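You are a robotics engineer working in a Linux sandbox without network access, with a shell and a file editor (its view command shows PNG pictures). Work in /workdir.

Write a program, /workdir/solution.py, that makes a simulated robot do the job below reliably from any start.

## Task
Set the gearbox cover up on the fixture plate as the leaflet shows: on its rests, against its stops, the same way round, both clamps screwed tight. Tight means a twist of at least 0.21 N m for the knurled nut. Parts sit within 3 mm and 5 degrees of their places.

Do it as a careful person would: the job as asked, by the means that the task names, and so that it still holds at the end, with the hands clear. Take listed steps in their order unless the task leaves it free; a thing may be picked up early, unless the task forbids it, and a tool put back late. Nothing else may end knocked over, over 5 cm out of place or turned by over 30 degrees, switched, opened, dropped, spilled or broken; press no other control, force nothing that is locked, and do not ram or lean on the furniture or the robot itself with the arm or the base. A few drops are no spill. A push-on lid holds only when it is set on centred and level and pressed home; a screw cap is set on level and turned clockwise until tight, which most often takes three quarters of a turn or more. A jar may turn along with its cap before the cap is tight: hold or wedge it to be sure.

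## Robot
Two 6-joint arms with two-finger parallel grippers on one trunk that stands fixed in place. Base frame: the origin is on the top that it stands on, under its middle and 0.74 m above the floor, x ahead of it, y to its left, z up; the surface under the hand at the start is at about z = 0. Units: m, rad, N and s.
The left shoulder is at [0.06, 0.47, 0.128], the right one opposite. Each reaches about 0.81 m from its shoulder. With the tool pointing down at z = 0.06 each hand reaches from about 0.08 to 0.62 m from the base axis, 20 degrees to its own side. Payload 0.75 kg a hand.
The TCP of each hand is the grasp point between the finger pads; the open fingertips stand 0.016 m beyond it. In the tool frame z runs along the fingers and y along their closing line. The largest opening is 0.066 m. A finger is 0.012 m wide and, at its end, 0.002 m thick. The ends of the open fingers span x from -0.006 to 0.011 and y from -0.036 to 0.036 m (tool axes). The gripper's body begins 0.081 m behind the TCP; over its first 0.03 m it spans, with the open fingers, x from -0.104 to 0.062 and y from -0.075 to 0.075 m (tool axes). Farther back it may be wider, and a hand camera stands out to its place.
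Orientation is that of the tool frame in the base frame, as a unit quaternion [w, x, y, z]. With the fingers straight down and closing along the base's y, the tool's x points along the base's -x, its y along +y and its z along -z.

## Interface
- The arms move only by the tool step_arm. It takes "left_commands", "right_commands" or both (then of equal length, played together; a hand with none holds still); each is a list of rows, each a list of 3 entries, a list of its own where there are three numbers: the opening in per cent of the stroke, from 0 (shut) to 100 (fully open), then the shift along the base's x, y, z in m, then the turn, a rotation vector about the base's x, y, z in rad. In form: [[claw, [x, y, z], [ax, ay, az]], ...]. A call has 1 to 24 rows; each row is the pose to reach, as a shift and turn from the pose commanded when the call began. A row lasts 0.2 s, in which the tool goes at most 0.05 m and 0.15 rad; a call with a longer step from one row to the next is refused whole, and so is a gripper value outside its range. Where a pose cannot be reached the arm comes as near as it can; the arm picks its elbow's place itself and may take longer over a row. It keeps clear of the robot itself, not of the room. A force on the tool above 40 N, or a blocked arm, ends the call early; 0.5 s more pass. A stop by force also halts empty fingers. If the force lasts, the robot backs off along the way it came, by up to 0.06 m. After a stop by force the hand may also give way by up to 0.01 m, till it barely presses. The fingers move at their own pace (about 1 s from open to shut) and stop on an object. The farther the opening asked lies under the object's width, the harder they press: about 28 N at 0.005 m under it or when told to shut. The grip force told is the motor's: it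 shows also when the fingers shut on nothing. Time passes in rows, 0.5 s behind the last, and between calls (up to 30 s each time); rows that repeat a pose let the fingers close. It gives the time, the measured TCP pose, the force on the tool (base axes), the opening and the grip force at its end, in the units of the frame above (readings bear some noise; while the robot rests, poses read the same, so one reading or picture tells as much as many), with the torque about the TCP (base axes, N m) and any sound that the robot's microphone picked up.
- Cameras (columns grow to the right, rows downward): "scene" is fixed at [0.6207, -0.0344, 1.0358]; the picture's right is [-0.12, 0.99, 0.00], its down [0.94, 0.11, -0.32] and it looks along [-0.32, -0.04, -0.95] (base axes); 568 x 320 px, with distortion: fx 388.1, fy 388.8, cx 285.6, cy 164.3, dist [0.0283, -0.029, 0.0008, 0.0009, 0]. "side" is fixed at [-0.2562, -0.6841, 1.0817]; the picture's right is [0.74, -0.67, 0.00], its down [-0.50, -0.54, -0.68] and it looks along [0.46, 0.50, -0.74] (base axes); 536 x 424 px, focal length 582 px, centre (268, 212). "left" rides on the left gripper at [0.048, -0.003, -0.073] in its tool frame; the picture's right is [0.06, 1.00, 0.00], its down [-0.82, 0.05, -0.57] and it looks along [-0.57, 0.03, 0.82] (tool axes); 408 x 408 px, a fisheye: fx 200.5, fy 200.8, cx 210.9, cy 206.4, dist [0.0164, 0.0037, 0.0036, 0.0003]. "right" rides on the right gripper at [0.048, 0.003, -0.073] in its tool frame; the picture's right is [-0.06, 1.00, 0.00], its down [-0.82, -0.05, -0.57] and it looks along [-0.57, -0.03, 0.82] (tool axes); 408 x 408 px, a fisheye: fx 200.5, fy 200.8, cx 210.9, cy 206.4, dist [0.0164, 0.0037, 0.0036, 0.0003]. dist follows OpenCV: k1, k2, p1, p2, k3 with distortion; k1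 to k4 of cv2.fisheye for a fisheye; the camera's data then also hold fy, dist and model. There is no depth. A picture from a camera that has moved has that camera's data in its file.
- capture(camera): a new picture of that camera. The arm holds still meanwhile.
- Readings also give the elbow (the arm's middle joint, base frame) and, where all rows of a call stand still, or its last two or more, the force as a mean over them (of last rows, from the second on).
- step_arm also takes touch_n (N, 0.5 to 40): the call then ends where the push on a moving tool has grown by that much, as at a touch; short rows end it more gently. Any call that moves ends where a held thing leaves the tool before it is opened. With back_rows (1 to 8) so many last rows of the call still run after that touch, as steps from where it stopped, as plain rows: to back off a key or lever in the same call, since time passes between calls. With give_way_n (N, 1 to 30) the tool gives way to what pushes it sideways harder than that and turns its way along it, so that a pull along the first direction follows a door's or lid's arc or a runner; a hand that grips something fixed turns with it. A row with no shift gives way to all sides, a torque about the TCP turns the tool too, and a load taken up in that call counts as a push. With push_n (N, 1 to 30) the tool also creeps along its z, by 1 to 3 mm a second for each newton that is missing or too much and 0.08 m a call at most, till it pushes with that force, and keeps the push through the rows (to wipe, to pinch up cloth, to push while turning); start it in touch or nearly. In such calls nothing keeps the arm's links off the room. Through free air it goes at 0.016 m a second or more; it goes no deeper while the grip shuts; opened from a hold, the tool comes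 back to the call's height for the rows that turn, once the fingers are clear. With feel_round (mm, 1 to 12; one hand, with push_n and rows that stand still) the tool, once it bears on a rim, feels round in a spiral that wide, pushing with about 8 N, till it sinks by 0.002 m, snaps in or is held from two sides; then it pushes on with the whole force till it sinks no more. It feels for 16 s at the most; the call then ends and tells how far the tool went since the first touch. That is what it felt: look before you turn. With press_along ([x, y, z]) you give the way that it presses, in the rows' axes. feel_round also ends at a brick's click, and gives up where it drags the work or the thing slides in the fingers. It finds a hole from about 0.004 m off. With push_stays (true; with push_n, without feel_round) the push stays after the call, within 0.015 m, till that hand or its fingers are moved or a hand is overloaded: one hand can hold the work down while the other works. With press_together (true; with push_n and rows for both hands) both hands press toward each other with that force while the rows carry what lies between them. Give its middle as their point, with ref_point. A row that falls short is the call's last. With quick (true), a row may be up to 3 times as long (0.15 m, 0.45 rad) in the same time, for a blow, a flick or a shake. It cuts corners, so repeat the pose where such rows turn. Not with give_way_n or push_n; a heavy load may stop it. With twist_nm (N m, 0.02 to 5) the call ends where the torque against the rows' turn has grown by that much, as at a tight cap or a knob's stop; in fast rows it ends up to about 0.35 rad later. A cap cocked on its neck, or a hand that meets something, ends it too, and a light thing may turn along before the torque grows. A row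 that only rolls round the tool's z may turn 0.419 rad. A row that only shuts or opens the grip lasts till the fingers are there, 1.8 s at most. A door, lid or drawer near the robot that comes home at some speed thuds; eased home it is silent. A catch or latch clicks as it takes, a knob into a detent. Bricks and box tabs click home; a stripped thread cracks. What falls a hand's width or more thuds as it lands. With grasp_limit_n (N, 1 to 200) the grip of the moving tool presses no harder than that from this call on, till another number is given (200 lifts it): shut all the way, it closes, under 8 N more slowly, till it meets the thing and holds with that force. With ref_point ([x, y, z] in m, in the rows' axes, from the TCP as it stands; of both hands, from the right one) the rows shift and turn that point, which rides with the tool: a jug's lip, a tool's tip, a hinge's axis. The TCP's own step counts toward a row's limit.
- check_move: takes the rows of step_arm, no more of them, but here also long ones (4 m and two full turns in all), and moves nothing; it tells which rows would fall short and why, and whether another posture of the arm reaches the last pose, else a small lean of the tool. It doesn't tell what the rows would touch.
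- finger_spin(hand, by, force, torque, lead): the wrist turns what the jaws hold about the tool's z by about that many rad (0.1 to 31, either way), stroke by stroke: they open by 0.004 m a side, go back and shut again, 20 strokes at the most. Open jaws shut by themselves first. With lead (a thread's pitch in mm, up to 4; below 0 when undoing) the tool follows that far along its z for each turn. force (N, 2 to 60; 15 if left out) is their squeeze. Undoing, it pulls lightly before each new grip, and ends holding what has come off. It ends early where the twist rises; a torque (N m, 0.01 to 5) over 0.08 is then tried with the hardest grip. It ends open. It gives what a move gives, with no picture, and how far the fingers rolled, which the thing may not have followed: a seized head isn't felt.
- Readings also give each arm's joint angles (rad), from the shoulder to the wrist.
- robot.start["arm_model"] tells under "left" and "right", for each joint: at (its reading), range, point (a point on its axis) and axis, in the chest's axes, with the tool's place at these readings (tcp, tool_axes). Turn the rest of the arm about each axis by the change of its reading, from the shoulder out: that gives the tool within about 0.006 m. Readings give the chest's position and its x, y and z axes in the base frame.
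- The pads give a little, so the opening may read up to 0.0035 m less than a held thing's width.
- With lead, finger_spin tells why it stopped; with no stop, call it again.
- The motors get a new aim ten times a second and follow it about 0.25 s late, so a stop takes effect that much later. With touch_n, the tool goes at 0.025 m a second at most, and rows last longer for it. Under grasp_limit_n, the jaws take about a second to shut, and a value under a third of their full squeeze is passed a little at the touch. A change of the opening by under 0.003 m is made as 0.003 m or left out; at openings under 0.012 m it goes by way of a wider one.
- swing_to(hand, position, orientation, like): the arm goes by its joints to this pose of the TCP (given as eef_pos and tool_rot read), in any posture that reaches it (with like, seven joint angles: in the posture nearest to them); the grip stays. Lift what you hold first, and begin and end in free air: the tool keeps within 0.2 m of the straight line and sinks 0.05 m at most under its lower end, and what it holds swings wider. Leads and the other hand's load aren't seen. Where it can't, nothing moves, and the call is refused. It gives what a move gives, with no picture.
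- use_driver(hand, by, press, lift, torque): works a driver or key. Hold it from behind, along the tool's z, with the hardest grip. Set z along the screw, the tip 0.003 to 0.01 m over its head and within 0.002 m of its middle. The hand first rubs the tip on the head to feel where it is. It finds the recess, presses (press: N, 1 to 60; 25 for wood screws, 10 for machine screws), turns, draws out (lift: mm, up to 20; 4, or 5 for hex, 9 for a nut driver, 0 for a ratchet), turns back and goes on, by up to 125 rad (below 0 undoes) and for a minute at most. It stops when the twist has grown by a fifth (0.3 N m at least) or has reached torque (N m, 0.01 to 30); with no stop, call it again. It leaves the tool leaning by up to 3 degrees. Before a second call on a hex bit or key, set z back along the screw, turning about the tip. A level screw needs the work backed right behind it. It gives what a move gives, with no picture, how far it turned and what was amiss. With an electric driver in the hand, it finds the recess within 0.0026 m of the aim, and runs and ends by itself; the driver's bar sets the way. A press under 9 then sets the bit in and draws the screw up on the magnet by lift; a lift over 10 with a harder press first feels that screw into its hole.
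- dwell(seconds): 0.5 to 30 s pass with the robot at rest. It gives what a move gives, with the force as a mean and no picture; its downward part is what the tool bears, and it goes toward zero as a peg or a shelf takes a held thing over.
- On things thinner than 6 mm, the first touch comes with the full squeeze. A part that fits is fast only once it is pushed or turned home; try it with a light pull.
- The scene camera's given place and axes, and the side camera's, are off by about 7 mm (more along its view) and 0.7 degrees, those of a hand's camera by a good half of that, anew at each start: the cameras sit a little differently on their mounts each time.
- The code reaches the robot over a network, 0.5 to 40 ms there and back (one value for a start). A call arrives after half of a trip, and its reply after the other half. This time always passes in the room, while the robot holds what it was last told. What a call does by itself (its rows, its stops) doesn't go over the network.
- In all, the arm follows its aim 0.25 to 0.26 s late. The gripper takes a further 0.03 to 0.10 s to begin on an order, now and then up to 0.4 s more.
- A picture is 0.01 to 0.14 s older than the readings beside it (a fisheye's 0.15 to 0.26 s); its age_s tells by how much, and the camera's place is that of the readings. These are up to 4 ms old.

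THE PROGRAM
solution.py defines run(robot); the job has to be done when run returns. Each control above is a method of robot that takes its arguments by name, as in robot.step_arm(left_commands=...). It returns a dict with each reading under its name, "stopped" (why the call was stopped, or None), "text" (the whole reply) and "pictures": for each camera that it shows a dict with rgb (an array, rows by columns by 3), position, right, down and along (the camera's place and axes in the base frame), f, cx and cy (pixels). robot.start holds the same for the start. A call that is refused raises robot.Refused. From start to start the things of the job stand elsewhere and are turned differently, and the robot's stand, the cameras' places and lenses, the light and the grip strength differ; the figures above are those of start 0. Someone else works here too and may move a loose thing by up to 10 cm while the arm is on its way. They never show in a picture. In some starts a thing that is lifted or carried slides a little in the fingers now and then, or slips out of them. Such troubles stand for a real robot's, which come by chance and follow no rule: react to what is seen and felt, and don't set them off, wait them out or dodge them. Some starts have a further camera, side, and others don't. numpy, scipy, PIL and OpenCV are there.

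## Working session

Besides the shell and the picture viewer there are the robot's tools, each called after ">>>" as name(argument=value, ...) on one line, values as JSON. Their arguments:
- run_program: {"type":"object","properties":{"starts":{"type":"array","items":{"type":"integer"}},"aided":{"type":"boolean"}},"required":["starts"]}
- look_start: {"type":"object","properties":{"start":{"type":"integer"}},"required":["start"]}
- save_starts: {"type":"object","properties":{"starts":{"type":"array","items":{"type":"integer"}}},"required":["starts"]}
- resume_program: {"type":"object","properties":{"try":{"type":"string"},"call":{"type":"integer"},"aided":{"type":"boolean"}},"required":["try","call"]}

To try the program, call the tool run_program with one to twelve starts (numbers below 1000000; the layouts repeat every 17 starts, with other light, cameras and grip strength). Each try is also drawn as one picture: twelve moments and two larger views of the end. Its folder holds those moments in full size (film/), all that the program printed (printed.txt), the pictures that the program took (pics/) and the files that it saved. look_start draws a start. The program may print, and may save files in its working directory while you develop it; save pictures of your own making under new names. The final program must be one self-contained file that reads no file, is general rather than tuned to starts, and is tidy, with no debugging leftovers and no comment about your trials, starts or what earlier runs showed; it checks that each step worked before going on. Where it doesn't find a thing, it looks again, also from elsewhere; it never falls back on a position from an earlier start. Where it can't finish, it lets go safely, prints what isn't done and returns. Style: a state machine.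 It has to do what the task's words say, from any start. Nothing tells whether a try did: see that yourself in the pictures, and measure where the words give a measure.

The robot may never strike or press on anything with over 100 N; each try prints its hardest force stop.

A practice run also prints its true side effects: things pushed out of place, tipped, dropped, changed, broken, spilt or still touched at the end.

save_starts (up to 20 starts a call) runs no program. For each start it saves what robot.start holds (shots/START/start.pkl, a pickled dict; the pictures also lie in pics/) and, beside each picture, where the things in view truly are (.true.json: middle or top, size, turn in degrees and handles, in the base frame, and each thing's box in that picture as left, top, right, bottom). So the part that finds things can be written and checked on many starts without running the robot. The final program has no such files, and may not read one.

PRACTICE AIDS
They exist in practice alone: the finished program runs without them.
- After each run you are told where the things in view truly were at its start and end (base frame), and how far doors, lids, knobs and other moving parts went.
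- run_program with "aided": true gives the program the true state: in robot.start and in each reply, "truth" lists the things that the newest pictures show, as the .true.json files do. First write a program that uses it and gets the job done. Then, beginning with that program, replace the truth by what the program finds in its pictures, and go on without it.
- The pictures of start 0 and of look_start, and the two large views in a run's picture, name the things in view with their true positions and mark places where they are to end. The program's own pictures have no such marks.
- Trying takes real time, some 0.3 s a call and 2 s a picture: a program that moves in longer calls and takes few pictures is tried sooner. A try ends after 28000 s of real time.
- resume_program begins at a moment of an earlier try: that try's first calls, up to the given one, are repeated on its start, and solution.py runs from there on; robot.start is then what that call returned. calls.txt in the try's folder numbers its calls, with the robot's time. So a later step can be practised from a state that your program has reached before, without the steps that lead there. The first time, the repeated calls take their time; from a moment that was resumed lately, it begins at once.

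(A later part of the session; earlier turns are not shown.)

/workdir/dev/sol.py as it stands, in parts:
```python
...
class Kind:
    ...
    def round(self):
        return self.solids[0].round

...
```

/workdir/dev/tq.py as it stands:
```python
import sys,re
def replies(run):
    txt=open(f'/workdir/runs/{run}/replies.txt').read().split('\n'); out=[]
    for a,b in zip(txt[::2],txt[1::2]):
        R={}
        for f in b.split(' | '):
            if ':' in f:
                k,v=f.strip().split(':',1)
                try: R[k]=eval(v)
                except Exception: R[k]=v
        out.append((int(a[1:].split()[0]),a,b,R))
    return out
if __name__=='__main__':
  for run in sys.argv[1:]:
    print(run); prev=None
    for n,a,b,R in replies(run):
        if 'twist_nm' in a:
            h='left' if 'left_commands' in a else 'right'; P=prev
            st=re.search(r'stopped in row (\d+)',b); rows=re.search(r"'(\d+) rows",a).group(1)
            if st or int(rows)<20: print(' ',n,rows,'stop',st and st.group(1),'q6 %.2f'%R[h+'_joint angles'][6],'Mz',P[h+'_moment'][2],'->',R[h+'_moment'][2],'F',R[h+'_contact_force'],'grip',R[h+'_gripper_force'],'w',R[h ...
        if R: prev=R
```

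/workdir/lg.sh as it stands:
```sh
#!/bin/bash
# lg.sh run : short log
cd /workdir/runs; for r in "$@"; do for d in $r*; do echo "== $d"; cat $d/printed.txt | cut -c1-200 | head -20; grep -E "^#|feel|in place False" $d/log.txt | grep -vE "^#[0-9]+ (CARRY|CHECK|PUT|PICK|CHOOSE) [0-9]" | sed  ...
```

```bash
cd /workdir; W=150 ./lg.sh 024_start10 | tail -n +8; sed -n '/INSPECT.*cover <-/,/SETBACK/p' runs/024_start10/log.txt | cut -c1-150 | tail -42
```

```text
#0 CALIBRATE t=102 [-4.5, -0.9, 0.0, 0.0, 0.0, 0.4]
#47 SURVEY t=164 cover(466,142,20 t0 s0.68) clamp(426,-277,58 t0 s0.71) clamp(427,-357,58 t0 s0.59) stop(315,217,38 t0 s0.86) stop(477,247,38 t0 s0.67
#74 INSPECT t=214 rest at C3 <- rest(357,163,30 t0 s0.84) L16>L16 site 1.9 err[0.0, -0.2, 0.0] t0/0
#107 INSPECT t=276 rest at C7 <- rest(398,208,29 t0 s0.80) L0>L0 stage[274.9, 11.0, 42.0] 2.1 err[-0.1, -0.5, -0.1] t0/0
#160 INSPECT t=393 rest at D5 <- rest(377,270,17 t0 s0.84) L0>L0 stage[274.1, 11.2, 42.0] 2.1 err[-0.4, -0.5, -1.0] t0/0
#219 INSPECT t=504 stop at D2 <- stop(316,217,37 t0 s0.90) L8>L8 site 0.5 err[0.2, 0.0, -0.3] t0/0
#252 INSPECT t=567 stop at E3 <- stop(477,246,37 t0 s0.94) L16>L16 site 1.4 err[0.3, -0.5, -0.7] t0/0
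#283 INSPECT t=635 stop at E7 <- stop(492,-73,38 t0 s0.81) R8>R8 site 1.1 err[-0.3, 0.0, 0.4] t0/0
#323 INSPECT t=725 cover <- cover(466,141,20 t0 s0.78) L0>L0 stage[226.6, 111.4, 21.0] 3.5 err[-0.1, -0.5, -1.0] t0/0
#375 PUT SETBACK t=852 
#391 RECOVER t=864 
#398 SURVEY t=947 cover(324,10,21 t0 s0.34) clamp(442,-414,50 t0 s0.78) clamp(445,-336,58 t0 s0.73) nut(367,-507,13 t86 s0.70) nut(386,-41,48 t58 s0.5
#431 INSPECT t=990 cover <- cover(324,10,21 t0 s0.34) R0>R0 site 0.3 err[38.3, -12.4, -11.9] t0/13
#440 CHOOSE SETBACK t=990 cover <- cover(324,10,21 t0 s0.34) R0>R0 site 0.3
#440 RECOVER t=1004 
#443 SURVEY t=1070 cover(287,21,21 t0 s0.31) clamp(446,-337,58 t0 s0.62) clamp(447,-420,49 t0 s0.35) nut(367,-507,13 t86 s0.70) nut(245,-96,24 t41 s0.
#473 INSPECT t=1117 cover <- cover(287,21,21 t0 s0.31) R0>R0 site 0.1 err[7.6, -5.3, 0.0] t0/0
#483 CHOOSE SETBACK t=1117 cover <- cover(287,21,21 t0 s0.31) R0>R0 site 0.1
#483 RECOVER t=1134 
#486 SURVEY t=1192 cover(279,27,21 t0 s0.54) clamp(446,-336,58 t0 s0.80) clamp(447,-417,50 t0 s0.58) nut(367,-507,13 t86 s0.70) nut(245,-96,24 t41 s0.
#515 INSPECT t=1235 cover <- cover(280,27,21 t0 s0.76) R0>R0 site 0.2 err[0.2, 0.5, 0.1] t0/0
#551 INSPECT t=1292 clamp at B3 <- clamp(447,-417,49 t0 s0.45) R0>R0 site 0.3 err[-1.0, 0.6, -8.1] t0/0
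#579 INSPECT SETBACK t=1349 clamp at B7 <- clamp(445,-337,58 t0 s0.78) None err[-1.6, 0.4, 0.1] t0/0
#586 RECOVER t=1364 
#589 SURVEY t=1450 clamp(445,-337,58 t0 s0.78) nut(245,-96,24 t41 s0.57) nut(396,29,17 t180 s0.34)
#622 INSPECT SETBACK t=1487 clamp at B7 <- clamp(446,-337,58 t0 s0.81) None err[-1.0, 0.5, 0.0] t0/0
#630 RECOVER t=1503 
#633 SURVEY t=1561 clamp(446,-337,58 t0 s0.67) nut(245,-96,24 t41 s0.57) nut(399,30,17 t180 s0.46)
#662 INSPECT SETBACK t=1594 clamp at B7 <- clamp(446,-337,57 t0 s0.82) None err[-1.0, 0.5, -0.1] t0/0
    #527+2 settle [-0.1, -0.1, 0.3, 0.1, 0.1, 0.1]
    #529+1 settle [-0.5, 0.2, -0.4, 0.0, 0.1, 0.2]
    #530+1 grip right 0 -> 54.5 
    #532 in hand [-0.5, -0.5, 11.7] change [-0.0, -0.5, -0.0, -0.0, 0.0, -0.0] err[0.8, 0.1, 0.1] t0/0
#524 PICK 0s cpu t=1253 
#533 CARRY 0s cpu t=1253 cover <- cover(280,27,21 t0 s0.76) R0>R0 site 0.0
    #534+2 settle [-1.3, -0.9, -0.4, -0.0, 0.2, -0.0]
    #537 in hand [-0.5, -0.5, 11.7] change [0.1, 0.0, 0.0, -0.0, 0.0, -0.0] err[0.4, 1.1, 0.4] t0/0
    #537+5 settle [-1.9, -1.0, -0.1, -0.3, 0.3, 0.0]
    #542+1 lower aim 32 at [0.4, 0.9, 31.5, 0.0, 0.1, -0.2] F [0.2, 0.1, 1.2]
    #543+1 lower aim -5 at [-0.6, 0.8, 0.3, 0.4, -0.3, 0.2] F [2.4, 2.1, 16.8]
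    #544+1 lower aim -1 at [-1.5, 0.1, 0.6, 0.2, 0.1, 0.3] F [-9.5, -5.9, 0.2]
    #545+1 lower aim -1 at [-0.5, -1.7, 0.6, -0.1, 0.4, -0.3] F [-7.9, -9.8, 0.2]
    #547+1 grip right 66 -> 65.5 
#533 PUT 0s cpu t=1278 
    #549+1 grip right 66 -> 65.5 
    #551 plate [0.3, 0.1, -0.1]
    #551 in place True 0.91 [1.2, 0.4, 0.2] tilt 0.1 yaw 0.2
#549 CHECK 0s cpu t=1279 
#551 CHOOSE 1s cpu t=1279 clamp at B3 <- clamp(447,-417,50 t0 s0.58) R0>R0 site 0.3
#551 INSPECT 9s cpu t=1292 clamp at B3 <- clamp(447,-417,49 t0 s0.45) R0>R0 site 0.3 err[-1.0, 0.6, -8.1] t0/0
    #559+1 grip right 32 -> 31.5 
    #560+1 settle [0.2, 0.4, 0.3, -0.1, -0.0, -0.1]
    #561+1 settle [0.5, 0.3, -0.7, -0.1, 0.1, 0.5]
    #562+1 grip right 0 -> 15.4 
    #564 in hand [-7.5, -0.0, 9.5] change [0.1, -0.0, -0.0, 0.0, 0.0, -0.0] err[-0.5, 0.2, -8.1] t0/0
#557 PICK 0s cpu t=1312 
#565 CARRY 0s cpu t=1312 clamp at B3 <- clamp(447,-417,49 t0 s0.45) R0>R0 site 0.3
    #566+1 settle [-0.1, -0.5, 1.4, -0.0, -0.1, -0.1]
    #568 in hand [-7.5, -0.0, 9.4] change [0.0, 0.0, -0.0, 0.0, 0.0, 0.0] err[0.4, 0.1, -7.4] t0/1
    #568 plate [0.4, -0.3, 0.1]
    #568+4 settle [0.1, 0.3, 0.2, 0.1, -0.1, -0.4]
    #572+1 lower aim 14 at [-1.3, -0.0, 13.7, -0.0, 0.2, 0.3] F [1.1, 1.1, 4.5]
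    #573+1 lower aim -5 at [0.3, -0.2, -4.8, 0.1, 0.2, 0.3] F [2.1, 0.4, 3.3]
    #575+1 grip right 32 -> 32.4 
#565 PUT 0s cpu t=1332 
    #577+1 grip right 66 -> 66.0 
    #579 plate [-0.5, 0.7, -0.0]
    #579 in place True 0.80 [0.1, 0.4, 0.2] tilt 0.1 yaw 2.6
#577 CHECK 0s cpu t=1333 
#579 CHOOSE 0s cpu t=1333 clamp at B7 <- clamp(445,-337,57 t0 s0.78) None
#579 INSPECT SETBACK 5s cpu t=1349 clamp at B7 <- clamp(445,-337,58 t0 s0.78) None err[-1.6, 0.4, 0.1] t0/0
```

View /workdir/runs/024_start10/film.png

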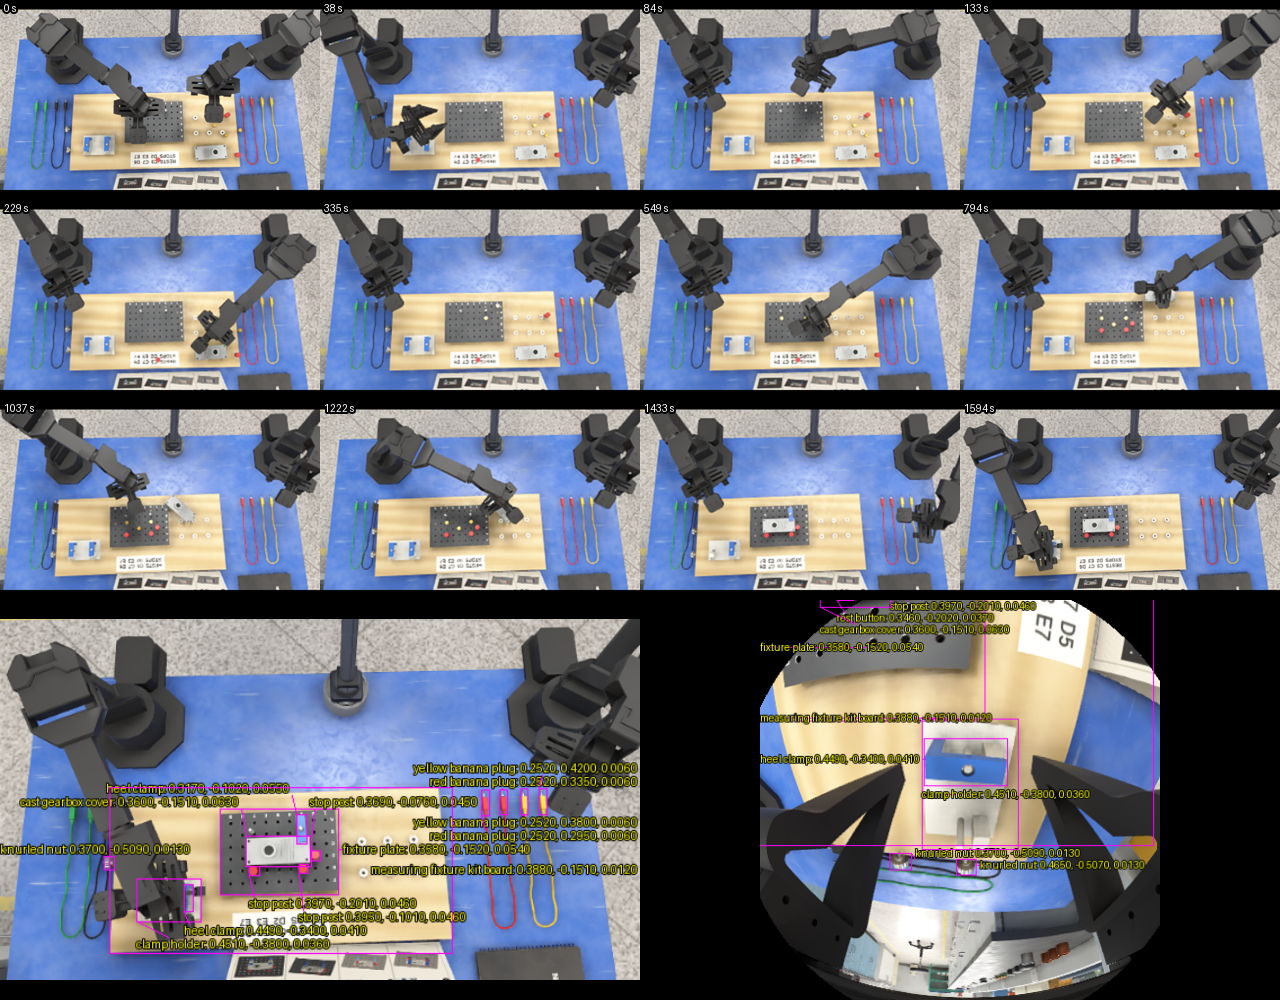

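```bash
cd /workdir; sed -n '/^#323 INSPECT/,/^#391 RECOVER/p' runs/024_start10/log.txt | cut -c1-150; cd dev; cat > rr.py <<'E'
from tq import *
import sys
run,lo,hi,h=sys.argv[1],int(sys.argv[2]),int(sys.argv[3]),sys.argv[4]
for n,a,b,R in replies(run):
    if lo<=n<=hi and R: print(n,re.sub(r"[{}']|_commands|step_arm","",a[len(str(n))+2:])[:75],'|',[round(x*1e3,1) for x in R[h+'_eef_pos']],'F',R[h+'_contact_force'],'w',R[h+'_width'],R.get('sound',''),re.search('stopped in[^;]*',b).group(0)[:70] if 'stopped in' in b else '')
E
python rr.py 024_start10 368 392 right
```

```text
#323 INSPECT 26s cpu t=725 cover <- cover(466,141,20 t0 s0.78) L0>L0 stage[226.6, 111.4, 21.0] 3.5 err[-0.1, -0.5, -1.0] t0/0
    #334+1 grip left 66 -> 66.0 
    #335+3 settle [0.1, 0.2, 1.6, -0.1, -0.1, 0.0]
    #338+2 settle [-0.2, -0.1, -0.4, 0.0, -0.1, 0.0]
    #340+1 grip left 0 -> 54.5 
    #342 in hand [3.6, 0.2, 11.7] change [-0.1, 0.2, 0.0, 0.0, 0.0, -0.0] err[-0.1, -0.1, -1.0] t0/0
#332 PICK 0s cpu t=762 
#343 CARRY 18s cpu t=762 cover <- cover(466,141,20 t0 s0.78) L0>L0 stage[226.6, 111.4, 21.0] 3.4
    #345+4 settle [-0.2, 0.9, -0.9, 0.4, 0.2, 0.1]
    #350 in hand [3.6, 0.2, 11.6] change [-0.0, -0.0, -0.1, 0.0, -0.0, -0.0] err[0.1, -0.3, -0.1] t0/0
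    #350+5 settle [-0.4, -0.2, 0.4, -0.2, 0.0, 0.1]
    #355+1 lower aim -5 at [0.4, -1.1, -0.5, -0.1, -0.1, 0.0] F [-1.7, 1.6, 12.4]
    #357+1 grip left 66 -> 65.5 
#343 PUT 0s cpu t=802 
    #359+1 grip left 66 -> 65.5 
    #361 in place True 0.84 [0.5, -1.3, -0.3] tilt 0.0 yaw 0.3
#359 CHECK 0s cpu t=803 
#361 CHOOSE 0s cpu t=803 cover <- cover(227,110,20 t0 s0.84) R16>R16 site 1.4
    #365+1 grip right 66 -> 65.5 
    #366+2 settle [-1.0, -0.7, 0.0, -0.3, 0.1, 0.4]
    #368+4 settle [-0.2, 0.1, -0.3, 0.1, -0.0, -0.0]
    #372+1 grip right 0 -> 54.5 
    #374 in hand [0.3, 0.2, 13.8] change [0.3, 0.2, -0.1, 0.0, 0.0, 0.0] err[0.5, 1.6, -2.2] t0/0
#361 PICK 0s cpu t=825 
#375 CARRY 0s cpu t=825 cover <- cover(227,110,20 t0 s0.84) R16>R16 site 1.0
    #376+5 settle [2.5, -3.4, -18.6, -2.6, 0.5, 0.6]
    #382 in hand [0.3, 0.2, 13.8] change [0.0, 0.0, 0.0, 0.0, 0.0, 0.0] err[-1.9, 1.7, -14.3] t3/74
    #382+5 settle [-1.7, -1.4, -6.7, -0.5, 0.6, 0.0]
    #387+1 lower aim 32 at [-2.8, 2.0, 18.7, -0.2, 1.3, 0.1] F [1.8, 15.2, 14.9]
    #388+1 lower aim -5 at [-2.8, -3.4, -20.1, -1.9, 1.0, 0.7] F [-1.5, 10.7, 19.3]
    #389+1 lower aim -1 at [-5.4, -3.3, -12.7, -1.1, 1.5, 0.3] F [-3.3, 9.9, -10.9]
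#375 PUT SETBACK 0s cpu t=852 
    #392+1 grip right 47 -> 47.1 
    #398 plate [15.9, -61.2, 0.9]
#391 RECOVER 0s cpu t=864 
368  right: 2 rows claw 100 to [-3.9, 1.3, 11.6, 0.9, -0.3, 0.4] | [233.2, 108.5, 53.3] F [4.1, 11.8, 1.6] w 0.0655  
369  right: 5 rows claw 100 to [-0.8, -1.6, -40.1, -1.6, 0.5, 0.2] | [231.6, 108.9, 31.5] F [1.1, 2.1, 3.2] w 0.0655  
370  right: 2 rows claw 100 to [3.1, -1.3, 2.8, -0.4, 0.2, -0.2] | [231.1, 106.4, 29.7] F [-5.9, -14.3, -0.9] w 0.0655  
371  right: 2 rows claw 100 to [1.4, 2.6, 16.4, 2.0, -0.7, -0.1] | [232.3, 107.4, 29.3] F [4.1, 16.3, 0.9] w 0.0653  
372  right: 2 rows claw 100 to [-3.1, 1.4, 3.5, 0.0, 0.0, 0.4] | [232.4, 107.6, 31.7] F [-0.9, -4.9, -4.0] w 0.0655  
373  right: 3 rows claw 0 to [0.0, 0.0, 0.0, 0.0, 0.0, 0.0] | [232.0, 107.2, 33.2] F [-1.5, -5.7, 0.0] w 0.0545  
375  right: 5 rows claw 0 to [0.5, -1.7, 23.5, -0.4, -0.2, -0.0] | [231.6, 104.4, 42.2] F [0.3, -1.0, -8.5] w 0.0545  
376  right: 15 rows claw 0 to [108.3, -207.2, 74.5, -0.5, -1.2, 0.3] | [328.1, -81.0, 158.9] F [-0.6, 15.3, 12.4] w 0.0547  
377  right: 5 rows claw 0 to [1.1, -3.0, -18.9, -2.1, 1.5, 0.1] | [330.4, -83.9, 158.4] F [-8.2, 5.7, 19.0] w 0.055  
378  right: 4 rows claw 0 to [1.1, -3.3, -4.1, -0.7, 0.2, 0.1] | [331.4, -86.1, 157.8] F [-5.5, 8.8, 22.7] w 0.0552  
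379  right: 4 rows claw 0 to [1.4, -3.0, -3.9, -0.6, 0.2, -0.1] | [335.9, -91.2, 155.1] F [-3.6, 5.8, 24.6] w 0.0559  
380  right: 4 rows claw 0 to [0.5, -0.8, -3.5, -0.4, -0.0, 0.0] | [336.3, -91.3, 154.7] F [-3.9, 6.6, 28.1] w 0.0559  
381  right: 4 rows claw 0 to [-0.1, -1.2, -3.6, -0.5, 0.1, 0.1] | [337.3, -92.2, 153.1] F [-6.0, 4.0, 26.1] w 0.0559  
383  right: 5 rows claw 0 to [-0.4, -1.7, -16.0, -0.5, 0.2, 0.1] | [338.4, -95.3, 141.1] F [-8.6, 0.0, 27.6] w 0.0564  
384  right: 3 rows claw 0 to [-0.2, 12.3, 8.3, 1.1, -1.4, 1.4] | [336.5, -87.5, 137.9] F [-8.6, -0.6, 19.6] w 0.0552  
385  right: 3 rows claw 0 to [-0.2, -12.9, -12.8, -1.8, 1.6, -1.0] | [337.8, -90.6, 134.4] F [-3.7, 11.7, 27.2] w 0.0554  
386  right: 3 rows claw 0 to [0.2, -2.7, -3.6, -0.5, 0.5, -0.2] | [338.3, -95.3, 129.7] F [-1.6, 8.4, 29.0] w 0.0559  
387  right: 2 rows claw 0 to [6.4, 5.9, 7.7, 0.9, -1.1, 0.1] | [341.4, -94.4, 128.3] F [-11.0, -2.4, 19.3] w 0.0559  
388  right: 14 rows claw 0 to [-9.2, -2.1, -27.6, 0.1, 2.2, -0.7] | [336.9, -93.9, 90.3] F [1.8, 15.2, 14.9] w 0.0545  
389  right: 13 rows claw 0 to [1.4, -5.1, -37.4, -1.0, -1.1, 1.1] | [336.7, -99.5, 51.6] F [-1.5, 10.7, 19.3] w 0.0508  
390  right: 12 rows claw 0 to [10.8, 12.0, 48.4, 5.1, -2.5, -1.1] | [340.2, -99.3, 58.9] F [-3.3, 9.9, -10.9] w 0.0501  
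391  right: 9 rows claw 0 to [-3.3, 7.5, -0.9, -1.0, -1.0, 0.9] | [332.9, -99.3, 58.3] F [-3.5, -2.6, 1.7] w 0.0352  stopped in row 4 (right hand): the held thing left the tool
392 swing_to hand: right, position: [0.3365019154382212, -0.108155454574979, 0. | [332.8, -99.3, 58.3] F [-1.2, 7.7, 8.2] w 0.0352  
```

```bash
cd /workdir && wc -l src/*.py && cat src/a_base.py src/b_arm.py
```

```text
  183 src/a_base.py
  249 src/b_arm.py
  101 src/c_view.py
  141 src/d_plate.py
   85 src/e_parts.py
  167 src/f_match.py
  281 src/g_world.py
  205 src/h_plan.py
  561 src/i_job.py
 1973 total
"""Set the gearbox cover up on the fixture plate: rests, stops, cover, clamps, nuts.

The program is a state machine (class Job). It first calibrates both arms and their cameras on the
plate's grid of holes. From then on it looks, chooses the first step of the leaflet that is still
open, fetches a part for it, fits the part and checks the result.

Lengths are in metres, angles in radians, and a pose is a 4 x 4 matrix in the base frame.
"""
import itertools
import math
from dataclasses import dataclass, field
from enum import Enum, auto
from functools import cache, cached_property

import cv2
import numpy as np
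from scipy.optimize import least_squares
from scipy.spatial import cKDTree

# ----------------------------------------------------------------------------------------------
# Geometry
# ----------------------------------------------------------------------------------------------

MM = 0.001
DEG = math.pi / 180
EX, EY, EZ = np.eye(3)
inv = np.linalg.inv
norm = np.linalg.norm


def unit(vector):
    return vector / (norm(vector, axis=-1, keepdims=True) + 1e-12)


def shift(*offset):
    """The pose that shifts by a vector, or by x, y and z."""
    pose = np.eye(4)
    pose[:3, 3] = np.ravel(offset)
    return pose


def turn(vector):
    """The pose that turns about the origin by a rotation vector."""
    pose = np.eye(4)
    pose[:3, :3] = cv2.Rodrigues(np.array(vector, float))[0]
    return pose


def turn_vector(pose):
    return cv2.Rodrigues(pose[:3, :3])[0].ravel()


def twist(vector):
    """The pose for six numbers: a shift and a rotation vector."""
    return shift(vector[:3]) @ turn(vector[3:])


def untwist(pose):
    return np.r_[pose[:3, 3], turn_vector(pose)]


def difference(start, end):
    """The shift and the turn, along the base's axes, that lead from one pose to another."""
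    return np.r_[end[:3, 3] - start[:3, 3], turn_vector(end @ inv(start))]


def displaced(pose, change):
    """The inverse of difference."""
    return shift(pose[:3, 3] + change[:3]) @ turn(change[3:]) @ shift(-pose[:3, 3]) @ pose


def carried(pose, points):
    """Points given in a pose's own frame, in the frame that the pose is given in."""
    return np.asarray(points) @ pose[:3, :3].T + pose[:3, 3]


def axes_pose(x, y, z, position):
    left, _, right = np.linalg.svd(np.column_stack([x, y, z]))
    pose = shift(position)
    pose[:3, :3] = left @ right
    return pose


def along_axis(axis, position):
    """A pose with the given z axis, for round things."""
    axis = unit(np.asarray(axis, float))
    side = unit(np.cross(EZ, axis)) if abs(axis[2]) < 0.95 else unit(np.cross(axis, EX))
    return axes_pose(np.cross(side, axis), side, axis, position)


def angle_between(first, second):
    return math.acos(np.clip(unit(first) @ unit(second), -1, 1))


def heading(pose):
    return math.atan2(pose[1, 0], pose[0, 0])


def levelled(pose, height):
    return shift(pose[0, 3], pose[1, 3], height) @ turn(EZ * heading(pose))


def gauss_newton(residual, size, rounds=3):
    """The small vector that minimises a nearly linear residual."""
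    vector = np.zeros(size)
    for _ in range(rounds):
        value = residual(vector)
        slope = np.column_stack([(residual(vector + 3e-5 * e) - value) / 3e-5 for e in np.eye(size)])
        vector = vector - np.linalg.solve(slope.T @ slope + 1e-6 * np.eye(size), slope.T @ value)
    return vector


@dataclass
class Solid:
    """A box, or a cylinder along its z, given by its middle and its half sizes."""
    pose: np.ndarray
    half: np.ndarray
    round: bool = False

    def placed(self, pose):
        return Solid(pose @ self.pose, self.half, self.round)

    def distance(self, points):
        """Signed distance of points from the surface."""
        local = np.abs((points - self.pose[:3, 3]) @ self.pose[:3, :3])
        if self.round:
            over = np.stack([np.hypot(local[..., 0], local[..., 1]), local[..., 2]], -1) - self.half[1:]
        else:
            over = local - self.half
        return norm(np.maximum(over, 0), axis=-1) + np.minimum(over.max(-1), 0)

    def edges(self, eye, spacing):
        """Points on the edges and outlines that face an eye, and the edges' directions there."""
        eye, half, lines, points, tangents = carried(inv(self.pose), eye), self.half, [], [], []
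        if self.round:
            around = np.linspace(0, 2 * math.pi, max(10, round(2 * math.pi * half[0] / spacing)), endpoint=False)
            radial = np.column_stack([np.cos(around), np.sin(around), 0 * around])
            for end in (1, -1) if half[2] else (1,):
                shown = radial[(radial @ eye > half[0]) | (end * eye[2] > half[2]) | (half[2] == 0)]
                points.append(shown * half[0] + end * half[2] * EZ)
                tangents.append(shown[:, [1, 0, 2]] * [-1, 1, 0])
            if norm(eye[:2]) > half[0]:
                bearings = math.atan2(eye[1], eye[0]) + math.acos(half[0] / norm(eye[:2])) * np.array([1, -1])
                lines = [(2, half[0] * np.array([math.cos(b), math.sin(b), 0])) for b in bearings]
        else:
            for axis, signs in itertools.product(range(3), itertools.product((1, -1), repeat=2)):
                corner = np.insert(signs, axis, 0)
                if (corner * eye > half).any():
                    lines.append((axis, corner * half))
        for axis, middle in lines:
            steps = np.linspace(-1, 1, round(2 * half[axis] / spacing) + 2)[1:-1, None]
            points.append(middle + steps * half[axis] * np.eye(3)[axis])
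            tangents.append(np.ones_like(steps) * np.eye(3)[axis])
        return carried(self.pose, np.vstack(points)), np.vstack(tangents) @ self.pose[:3, :3].T

    def skin(self, spacing):
        """Points all over the surface."""
        ticks = [np.linspace(-h, h, math.ceil(2 * h / spacing) + 1) for h in self.half]
        if self.round:
            around = np.linspace(0, 2 * math.pi, math.ceil(2 * math.pi * self.half[0] / spacing) + 4)
            points = [(self.half[0] * math.cos(a), self.half[0] * math.sin(a), z)
                      for a in around for z in ticks[2]]
        else:
            points = [p for p in itertools.product(*ticks) if np.isclose(np.abs(p), self.half).any()]
        return carried(self.pose, points)


def box(x, y, z):
    """A box from its ranges in millimetres."""
    ranges = np.array([x, y, z]) * MM
    return Solid(shift(ranges.mean(1)), np.ptp(ranges, axis=1) / 2)


def cylinder(diameter, z, at=(0, 0)):
    """An upright cylinder from its diameter, its range of z and its place, in millimetres."""
    half = np.array([diameter, diameter, z[1] - z[0]]) * MM / 2
    return Solid(shift(np.array([*at, np.mean(z)]) * MM), half, True)


class Setback(Exception):
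    """A step did not work out; the job recovers and tries again."""


# ----------------------------------------------------------------------------------------------
# Arms
# ----------------------------------------------------------------------------------------------

SHOULDER = np.array([0.06, 0.47, 0.1282])
ELBOW_OFFSET, LINK, HAND_LENGTH = 0.05955, 0.3, 0.1998
JOINT_LOW = np.array([-3.0, -1.7, 0.45, -3.0, 0.25, -3.0])
JOINT_HIGH = np.array([3.0, 1.17, 3.0, 3.0, 2.14, 3.0])
LEVER = np.array([0.5, 0.5, 0.35, 0.2, 0.2, 0.05])  # about how far a joint moves the fingers per radian
STROKE = 0.066
# Typical errors of the joint readings, of the place of an arm's foot, and of its camera's mount.
BUILD_ERRORS = np.r_[np.array([0.5, 0.5, 0.5, 3, 3, 3]) * DEG,
                     np.array([7, 7, 2]) * MM, [0.5 * DEG] * 3, np.array([4, 4, 6]) * MM, [0.5 * DEG] * 3]

# Sections of a finger in the tool frame, in millimetres: z, lowest x, highest x, thickness.
FINGER = np.array([[16.5, -2.5, 7, 2], [0, -7.5, 11, 7], [-40, -20, 22, 20], [-57, -25, 27, 29],
                   [-81, -25, 27, 29]]) * MM
HAND_BODY = [box((-30, 32), (-75, 75), (-111, -81)), box((-104, -30), (-23, 23), (-135, -88)),
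             box((32, 62), (-16, 16), (-105, -73)), cylinder(90, (-240, -111))]
BODY_POINTS = np.vstack([solid.skin(12 * MM) for solid in HAND_BODY])


def within_limits(joints):
    return bool((joints > JOINT_LOW).all() and (joints < JOINT_HIGH).all())


def finger_sections(opening, side, depths):
    """The four corners of one finger (side is 1 or -1) at each of some values of the tool's z."""
    low, high, thick = (np.interp(-depths, -FINGER[:, 0], FINGER[:, k]) for k in (1, 2, 3))
    corners = [(x, side * (opening / 2 + y), depths) for x in (low, high) for y in (0 * thick, thick)]
    return np.array(corners).transpose(2, 0, 1)


@cache
def finger_points(opening):
    depths = np.r_[16.5:-20:-4, -20:-82:-8] * MM
    corners = np.vstack([finger_sections(opening, side, depths) for side in (1, -1)])
    return np.vstack([corners, (corners + corners[:, [2, 3, 0, 1]]) / 2,
                      (corners + corners[:, [1, 0, 3, 2]]) / 2]).reshape(-1, 3)


def quaternion_pose(quaternion, position):
    w, vector = quaternion[0], np.array(quaternion[1:])
    return shift(position) @ turn(unit(vector) * 2 * math.atan2(norm(vector), w))


def pose_quaternion(pose):
    vector = turn_vector(pose)
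    return [math.cos(norm(vector) / 2), *(unit(vector) * math.sin(norm(vector) / 2)).tolist()]


class Link:
    """The connection to the robot, with the latest readings of both arms."""

    def __init__(self, robot):
        self.robot = robot
        self.readings = robot.start

    def call(self, control, **arguments):
        try:
            self.readings = getattr(self.robot, control)(**arguments)
        except self.robot.Refused as refusal:
            raise Setback(f"{control} was refused: {refusal}") from refusal
        return self.readings


class Arm:
    """One arm. Its poses are true ones: the readings are corrected by the calibration, which gives
    an offset for each joint, the true place of the arm's foot, and the camera's mount.

    Friction makes each joint trail its aim by an amount that depends on the way it turns. The arm
    keeps learning these amounts and lets the aims lead by them.
    """

    def __init__(self, link, name):
        self.link, self.name = link, name
        self.side = 1 if name == "left" else -1
        self.shoulder = SHOULDER * [1, self.side, 1]
        self.nominal_mount = inv(self.read_pose()) @ picture_pose(link.robot.start["pictures"][name])
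        self.adjust(np.zeros(len(BUILD_ERRORS)))
        self.lead = np.array([[3.5, -4, 3, 6, 6, 6], [-3.5, -35, -11, -6, -6, -6]]) * 1e-3
        self.cast = np.zeros(2, np.float32)   # the tint that the camera gives to grey things
        self.aim = None
        self.opening = STROKE

    # Kinematics

    def adjust(self, calibration):
        """Take a calibration, given in multiples of the typical errors."""
        errors = calibration * BUILD_ERRORS
        self.offset = errors[:6]
        self.foot = shift(self.shoulder) @ twist(errors[6:12]) @ shift(-self.shoulder)
        self.mount = self.nominal_mount @ twist(errors[12:])

    def nominal_pose(self, joints):
        swivel = turn(EZ * joints[0])
        forearm = swivel @ turn(EY * (joints[1] + joints[2]))
        elbow = carried(swivel @ turn(EY * joints[1]), [ELBOW_OFFSET, 0, LINK])
        wrist = turn(EZ * joints[3]) @ turn(EY * joints[4]) @ turn(EZ * joints[5])
        return shift(self.shoulder + elbow) @ forearm @ shift(EZ * LINK) @ wrist @ shift(EZ * HAND_LENGTH)

    def nominal_joints(self, pose):
        x, y, z = pose[:3, 3] - pose[:3, 2] * HAND_LENGTH - self.shoulder
        upper, slant = math.hypot(ELBOW_OFFSET, LINK), math.atan2(ELBOW_OFFSET, LINK)
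        bend = math.acos(min(1.0, (x * x + y * y + z * z - upper ** 2 - LINK ** 2) / (2 * upper * LINK)))
        swivel = math.atan2(y, x)
        lean = (math.atan2(math.hypot(x, y), z) - slant
                - math.atan2(LINK * math.sin(bend), upper + LINK * math.cos(bend)))
        wrist = (turn(EZ * swivel) @ turn(EY * (lean + bend + slant))).T @ pose
        return np.array([swivel, lean, bend + slant, math.atan2(wrist[1, 2], wrist[0, 2]),
                         math.acos(np.clip(wrist[2, 2], -1, 1)), math.atan2(wrist[2, 1], -wrist[2, 0])])

    def forward(self, joints):
        return self.foot @ self.nominal_pose(joints + self.offset)

    def inverse(self, pose):
        return self.nominal_joints(inv(self.foot) @ pose) - self.offset

    def strain(self, pose):
        """0 for an easy posture, 1 or more near the limits, infinite out of reach."""
        joints = self.inverse(pose)
        if not within_limits(joints):
            return math.inf
        near = [(1.15 - joints[2]) / 0.45, (abs(joints[3]) - 1.8) / 0.9, (abs(joints[5]) - 2.4) / 0.4,
                (0.9 - joints[4]) / 0.5, (joints[4] - 1.9) / 0.2, (joints[1] - 0.95) / 0.2]
        return float((np.maximum(near, 0) ** 2).sum())

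    def line(self, start, end, spacing=20 * MM):
        """Joint values along a straight way, or None where the arm cannot follow it."""
        change = difference(start, end)
        count = max(1, math.ceil(max(norm(change[:3]), norm(change[3:]) * 0.25) / spacing))
        path = np.array([self.inverse(displaced(start, change * k / count)) for k in range(count + 1)])
        smooth = np.abs(np.diff(path, axis=0)).max() < 0.6
        return list(path[1:]) if smooth and all(map(within_limits, path[1:])) else None

    # Readings

    def reading(self, name):
        return self.link.readings[f"{self.name}_{name}"]

    def read_pose(self):
        return quaternion_pose(self.reading("tool_rot"), self.reading("eef_pos"))

    @property
    def joints(self):
        return self.nominal_joints(self.read_pose())

    @property
    def pose(self):
        return self.forward(self.joints)

    @property
    def width(self):
        return self.reading("width")

    def look(self):
        picture = self.link.robot.capture(camera=self.name)["pictures"][self.name]
        return View(picture, self)

    # Motion

    def send(self, changes, **options):
        """One call with a row for each change of the commanded pose. Tells of a stop."""
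        claw = float(np.clip(100 * self.opening / STROKE, 0, 100))
        rows = [[claw, change[:3].tolist(), change[3:].tolist()] for change in changes]
        stopped = self.link.call("step_arm", **{f"{self.name}_commands": rows}, **options)["stopped"]
        self.aim = self.read_pose() if stopped else displaced(self.aim, changes[-1])
        return stopped

    def play(self, aims, **options):
        """Run through commanded poses, in as many rows and calls as that takes. Tells of a stop."""
        poses, last = [], self.aim
        for aim in aims:
            change = difference(last, aim)
            count = max(1, math.ceil(max(norm(change[:3]) / 0.045, norm(change[3:]) / 0.14)))
            poses += [displaced(last, change * (k + 1) / count) for k in range(count)]
            last = aim
        while poses:
            changes = [difference(self.aim, pose) for pose in poses[:24]]
            count = next((k for k, change in enumerate(changes) if norm(change[3:]) > 2.5), len(changes))
            if self.send(changes[:count], **options):
                return self.link.readings["stopped"]
            poses = poses[count:]
        return None

    def follow(self, path, learn=True, **options):
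        """Go through joint values, with the aims leading against friction. Tells of a stop."""
        at, aim = self.joints, self.nominal_joints(self.aim)
        way, aims = np.zeros(6), []
        for joints in path:
            moves = np.abs(joints - at) * LEVER > 0.25 * MM
            way = np.where(moves, np.sign(joints - at), way)
            at = np.where(moves, joints, at)
            aim = np.where(moves, at + np.where(way > 0, *self.lead), aim)
            aims.append(self.nominal_pose(aim))
        stopped = self.play(aims + aims[-1:], **options)
        if learn and not stopped:
            found = aim - self.joints
            for row, sign in enumerate((1, -1)):
                change = np.clip(found - self.lead[row], -0.008, 0.008)
                self.lead[row] += 0.6 * change * (way == sign)
        return stopped

    def go(self, path, **options):
        if path is None:
            raise Setback(f"the {self.name} arm cannot follow a planned way")
        stopped = self.follow(path, **options)
        if stopped:
            raise Setback(f"the {self.name} arm was stopped: {stopped}")

    def move(self, pose, spacing=20 * MM, **options):
        self.go(self.line(self.pose, pose, spacing), **options)

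    def settle(self, pose, tolerance=0.5 * MM, spacing=10 * MM):
        """Move to a pose in free air, and correct till the fingers are there."""
        for _ in range(5):
            self.move(pose, spacing)
            miss = difference(self.pose, pose)
            if norm(miss[:3] * [1, 1, 0.6]) < tolerance:
                break
        return miss

    def grip(self, opening, **options):
        """Set the fingers' opening and wait till they are there."""
        self.opening = opening
        return self.play([self.aim] * 3, **options)

    def relax(self):
        """Command the pose that the arm has, so that it presses on nothing and its aim is known."""
        self.aim = self.nominal_pose(self.joints + self.lead.mean(0))
        self.link.call("swing_to", hand=self.name, position=self.aim[:3, 3].tolist(),
                       orientation=pose_quaternion(self.aim), like=list(self.reading("joint angles")))

    def roll(self, angle, pace, **options):
        """Turn the last joint alone to an angle, by a pace per row. Tells of a stop."""
        while abs(angle - self.nominal_joints(self.aim)[5]) > 0.01:
            left = angle - self.nominal_joints(self.aim)[5]
            count = math.ceil(abs(left) / pace)
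            turns = np.outer(np.linspace(0, left, count + 1)[1:25], self.aim[:3, 2])
            if self.send([np.r_[0, 0, 0, vector] for vector in turns], **options):
                return self.link.readings["stopped"]
        return None

    def feel_round(self):
        """Press the load down and feel round for the hole that it bears beside."""
        self.send([np.zeros(6)] * 3, push_n=7, feel_round=4, press_along=[0, 0, -1])
        self.relax()
```

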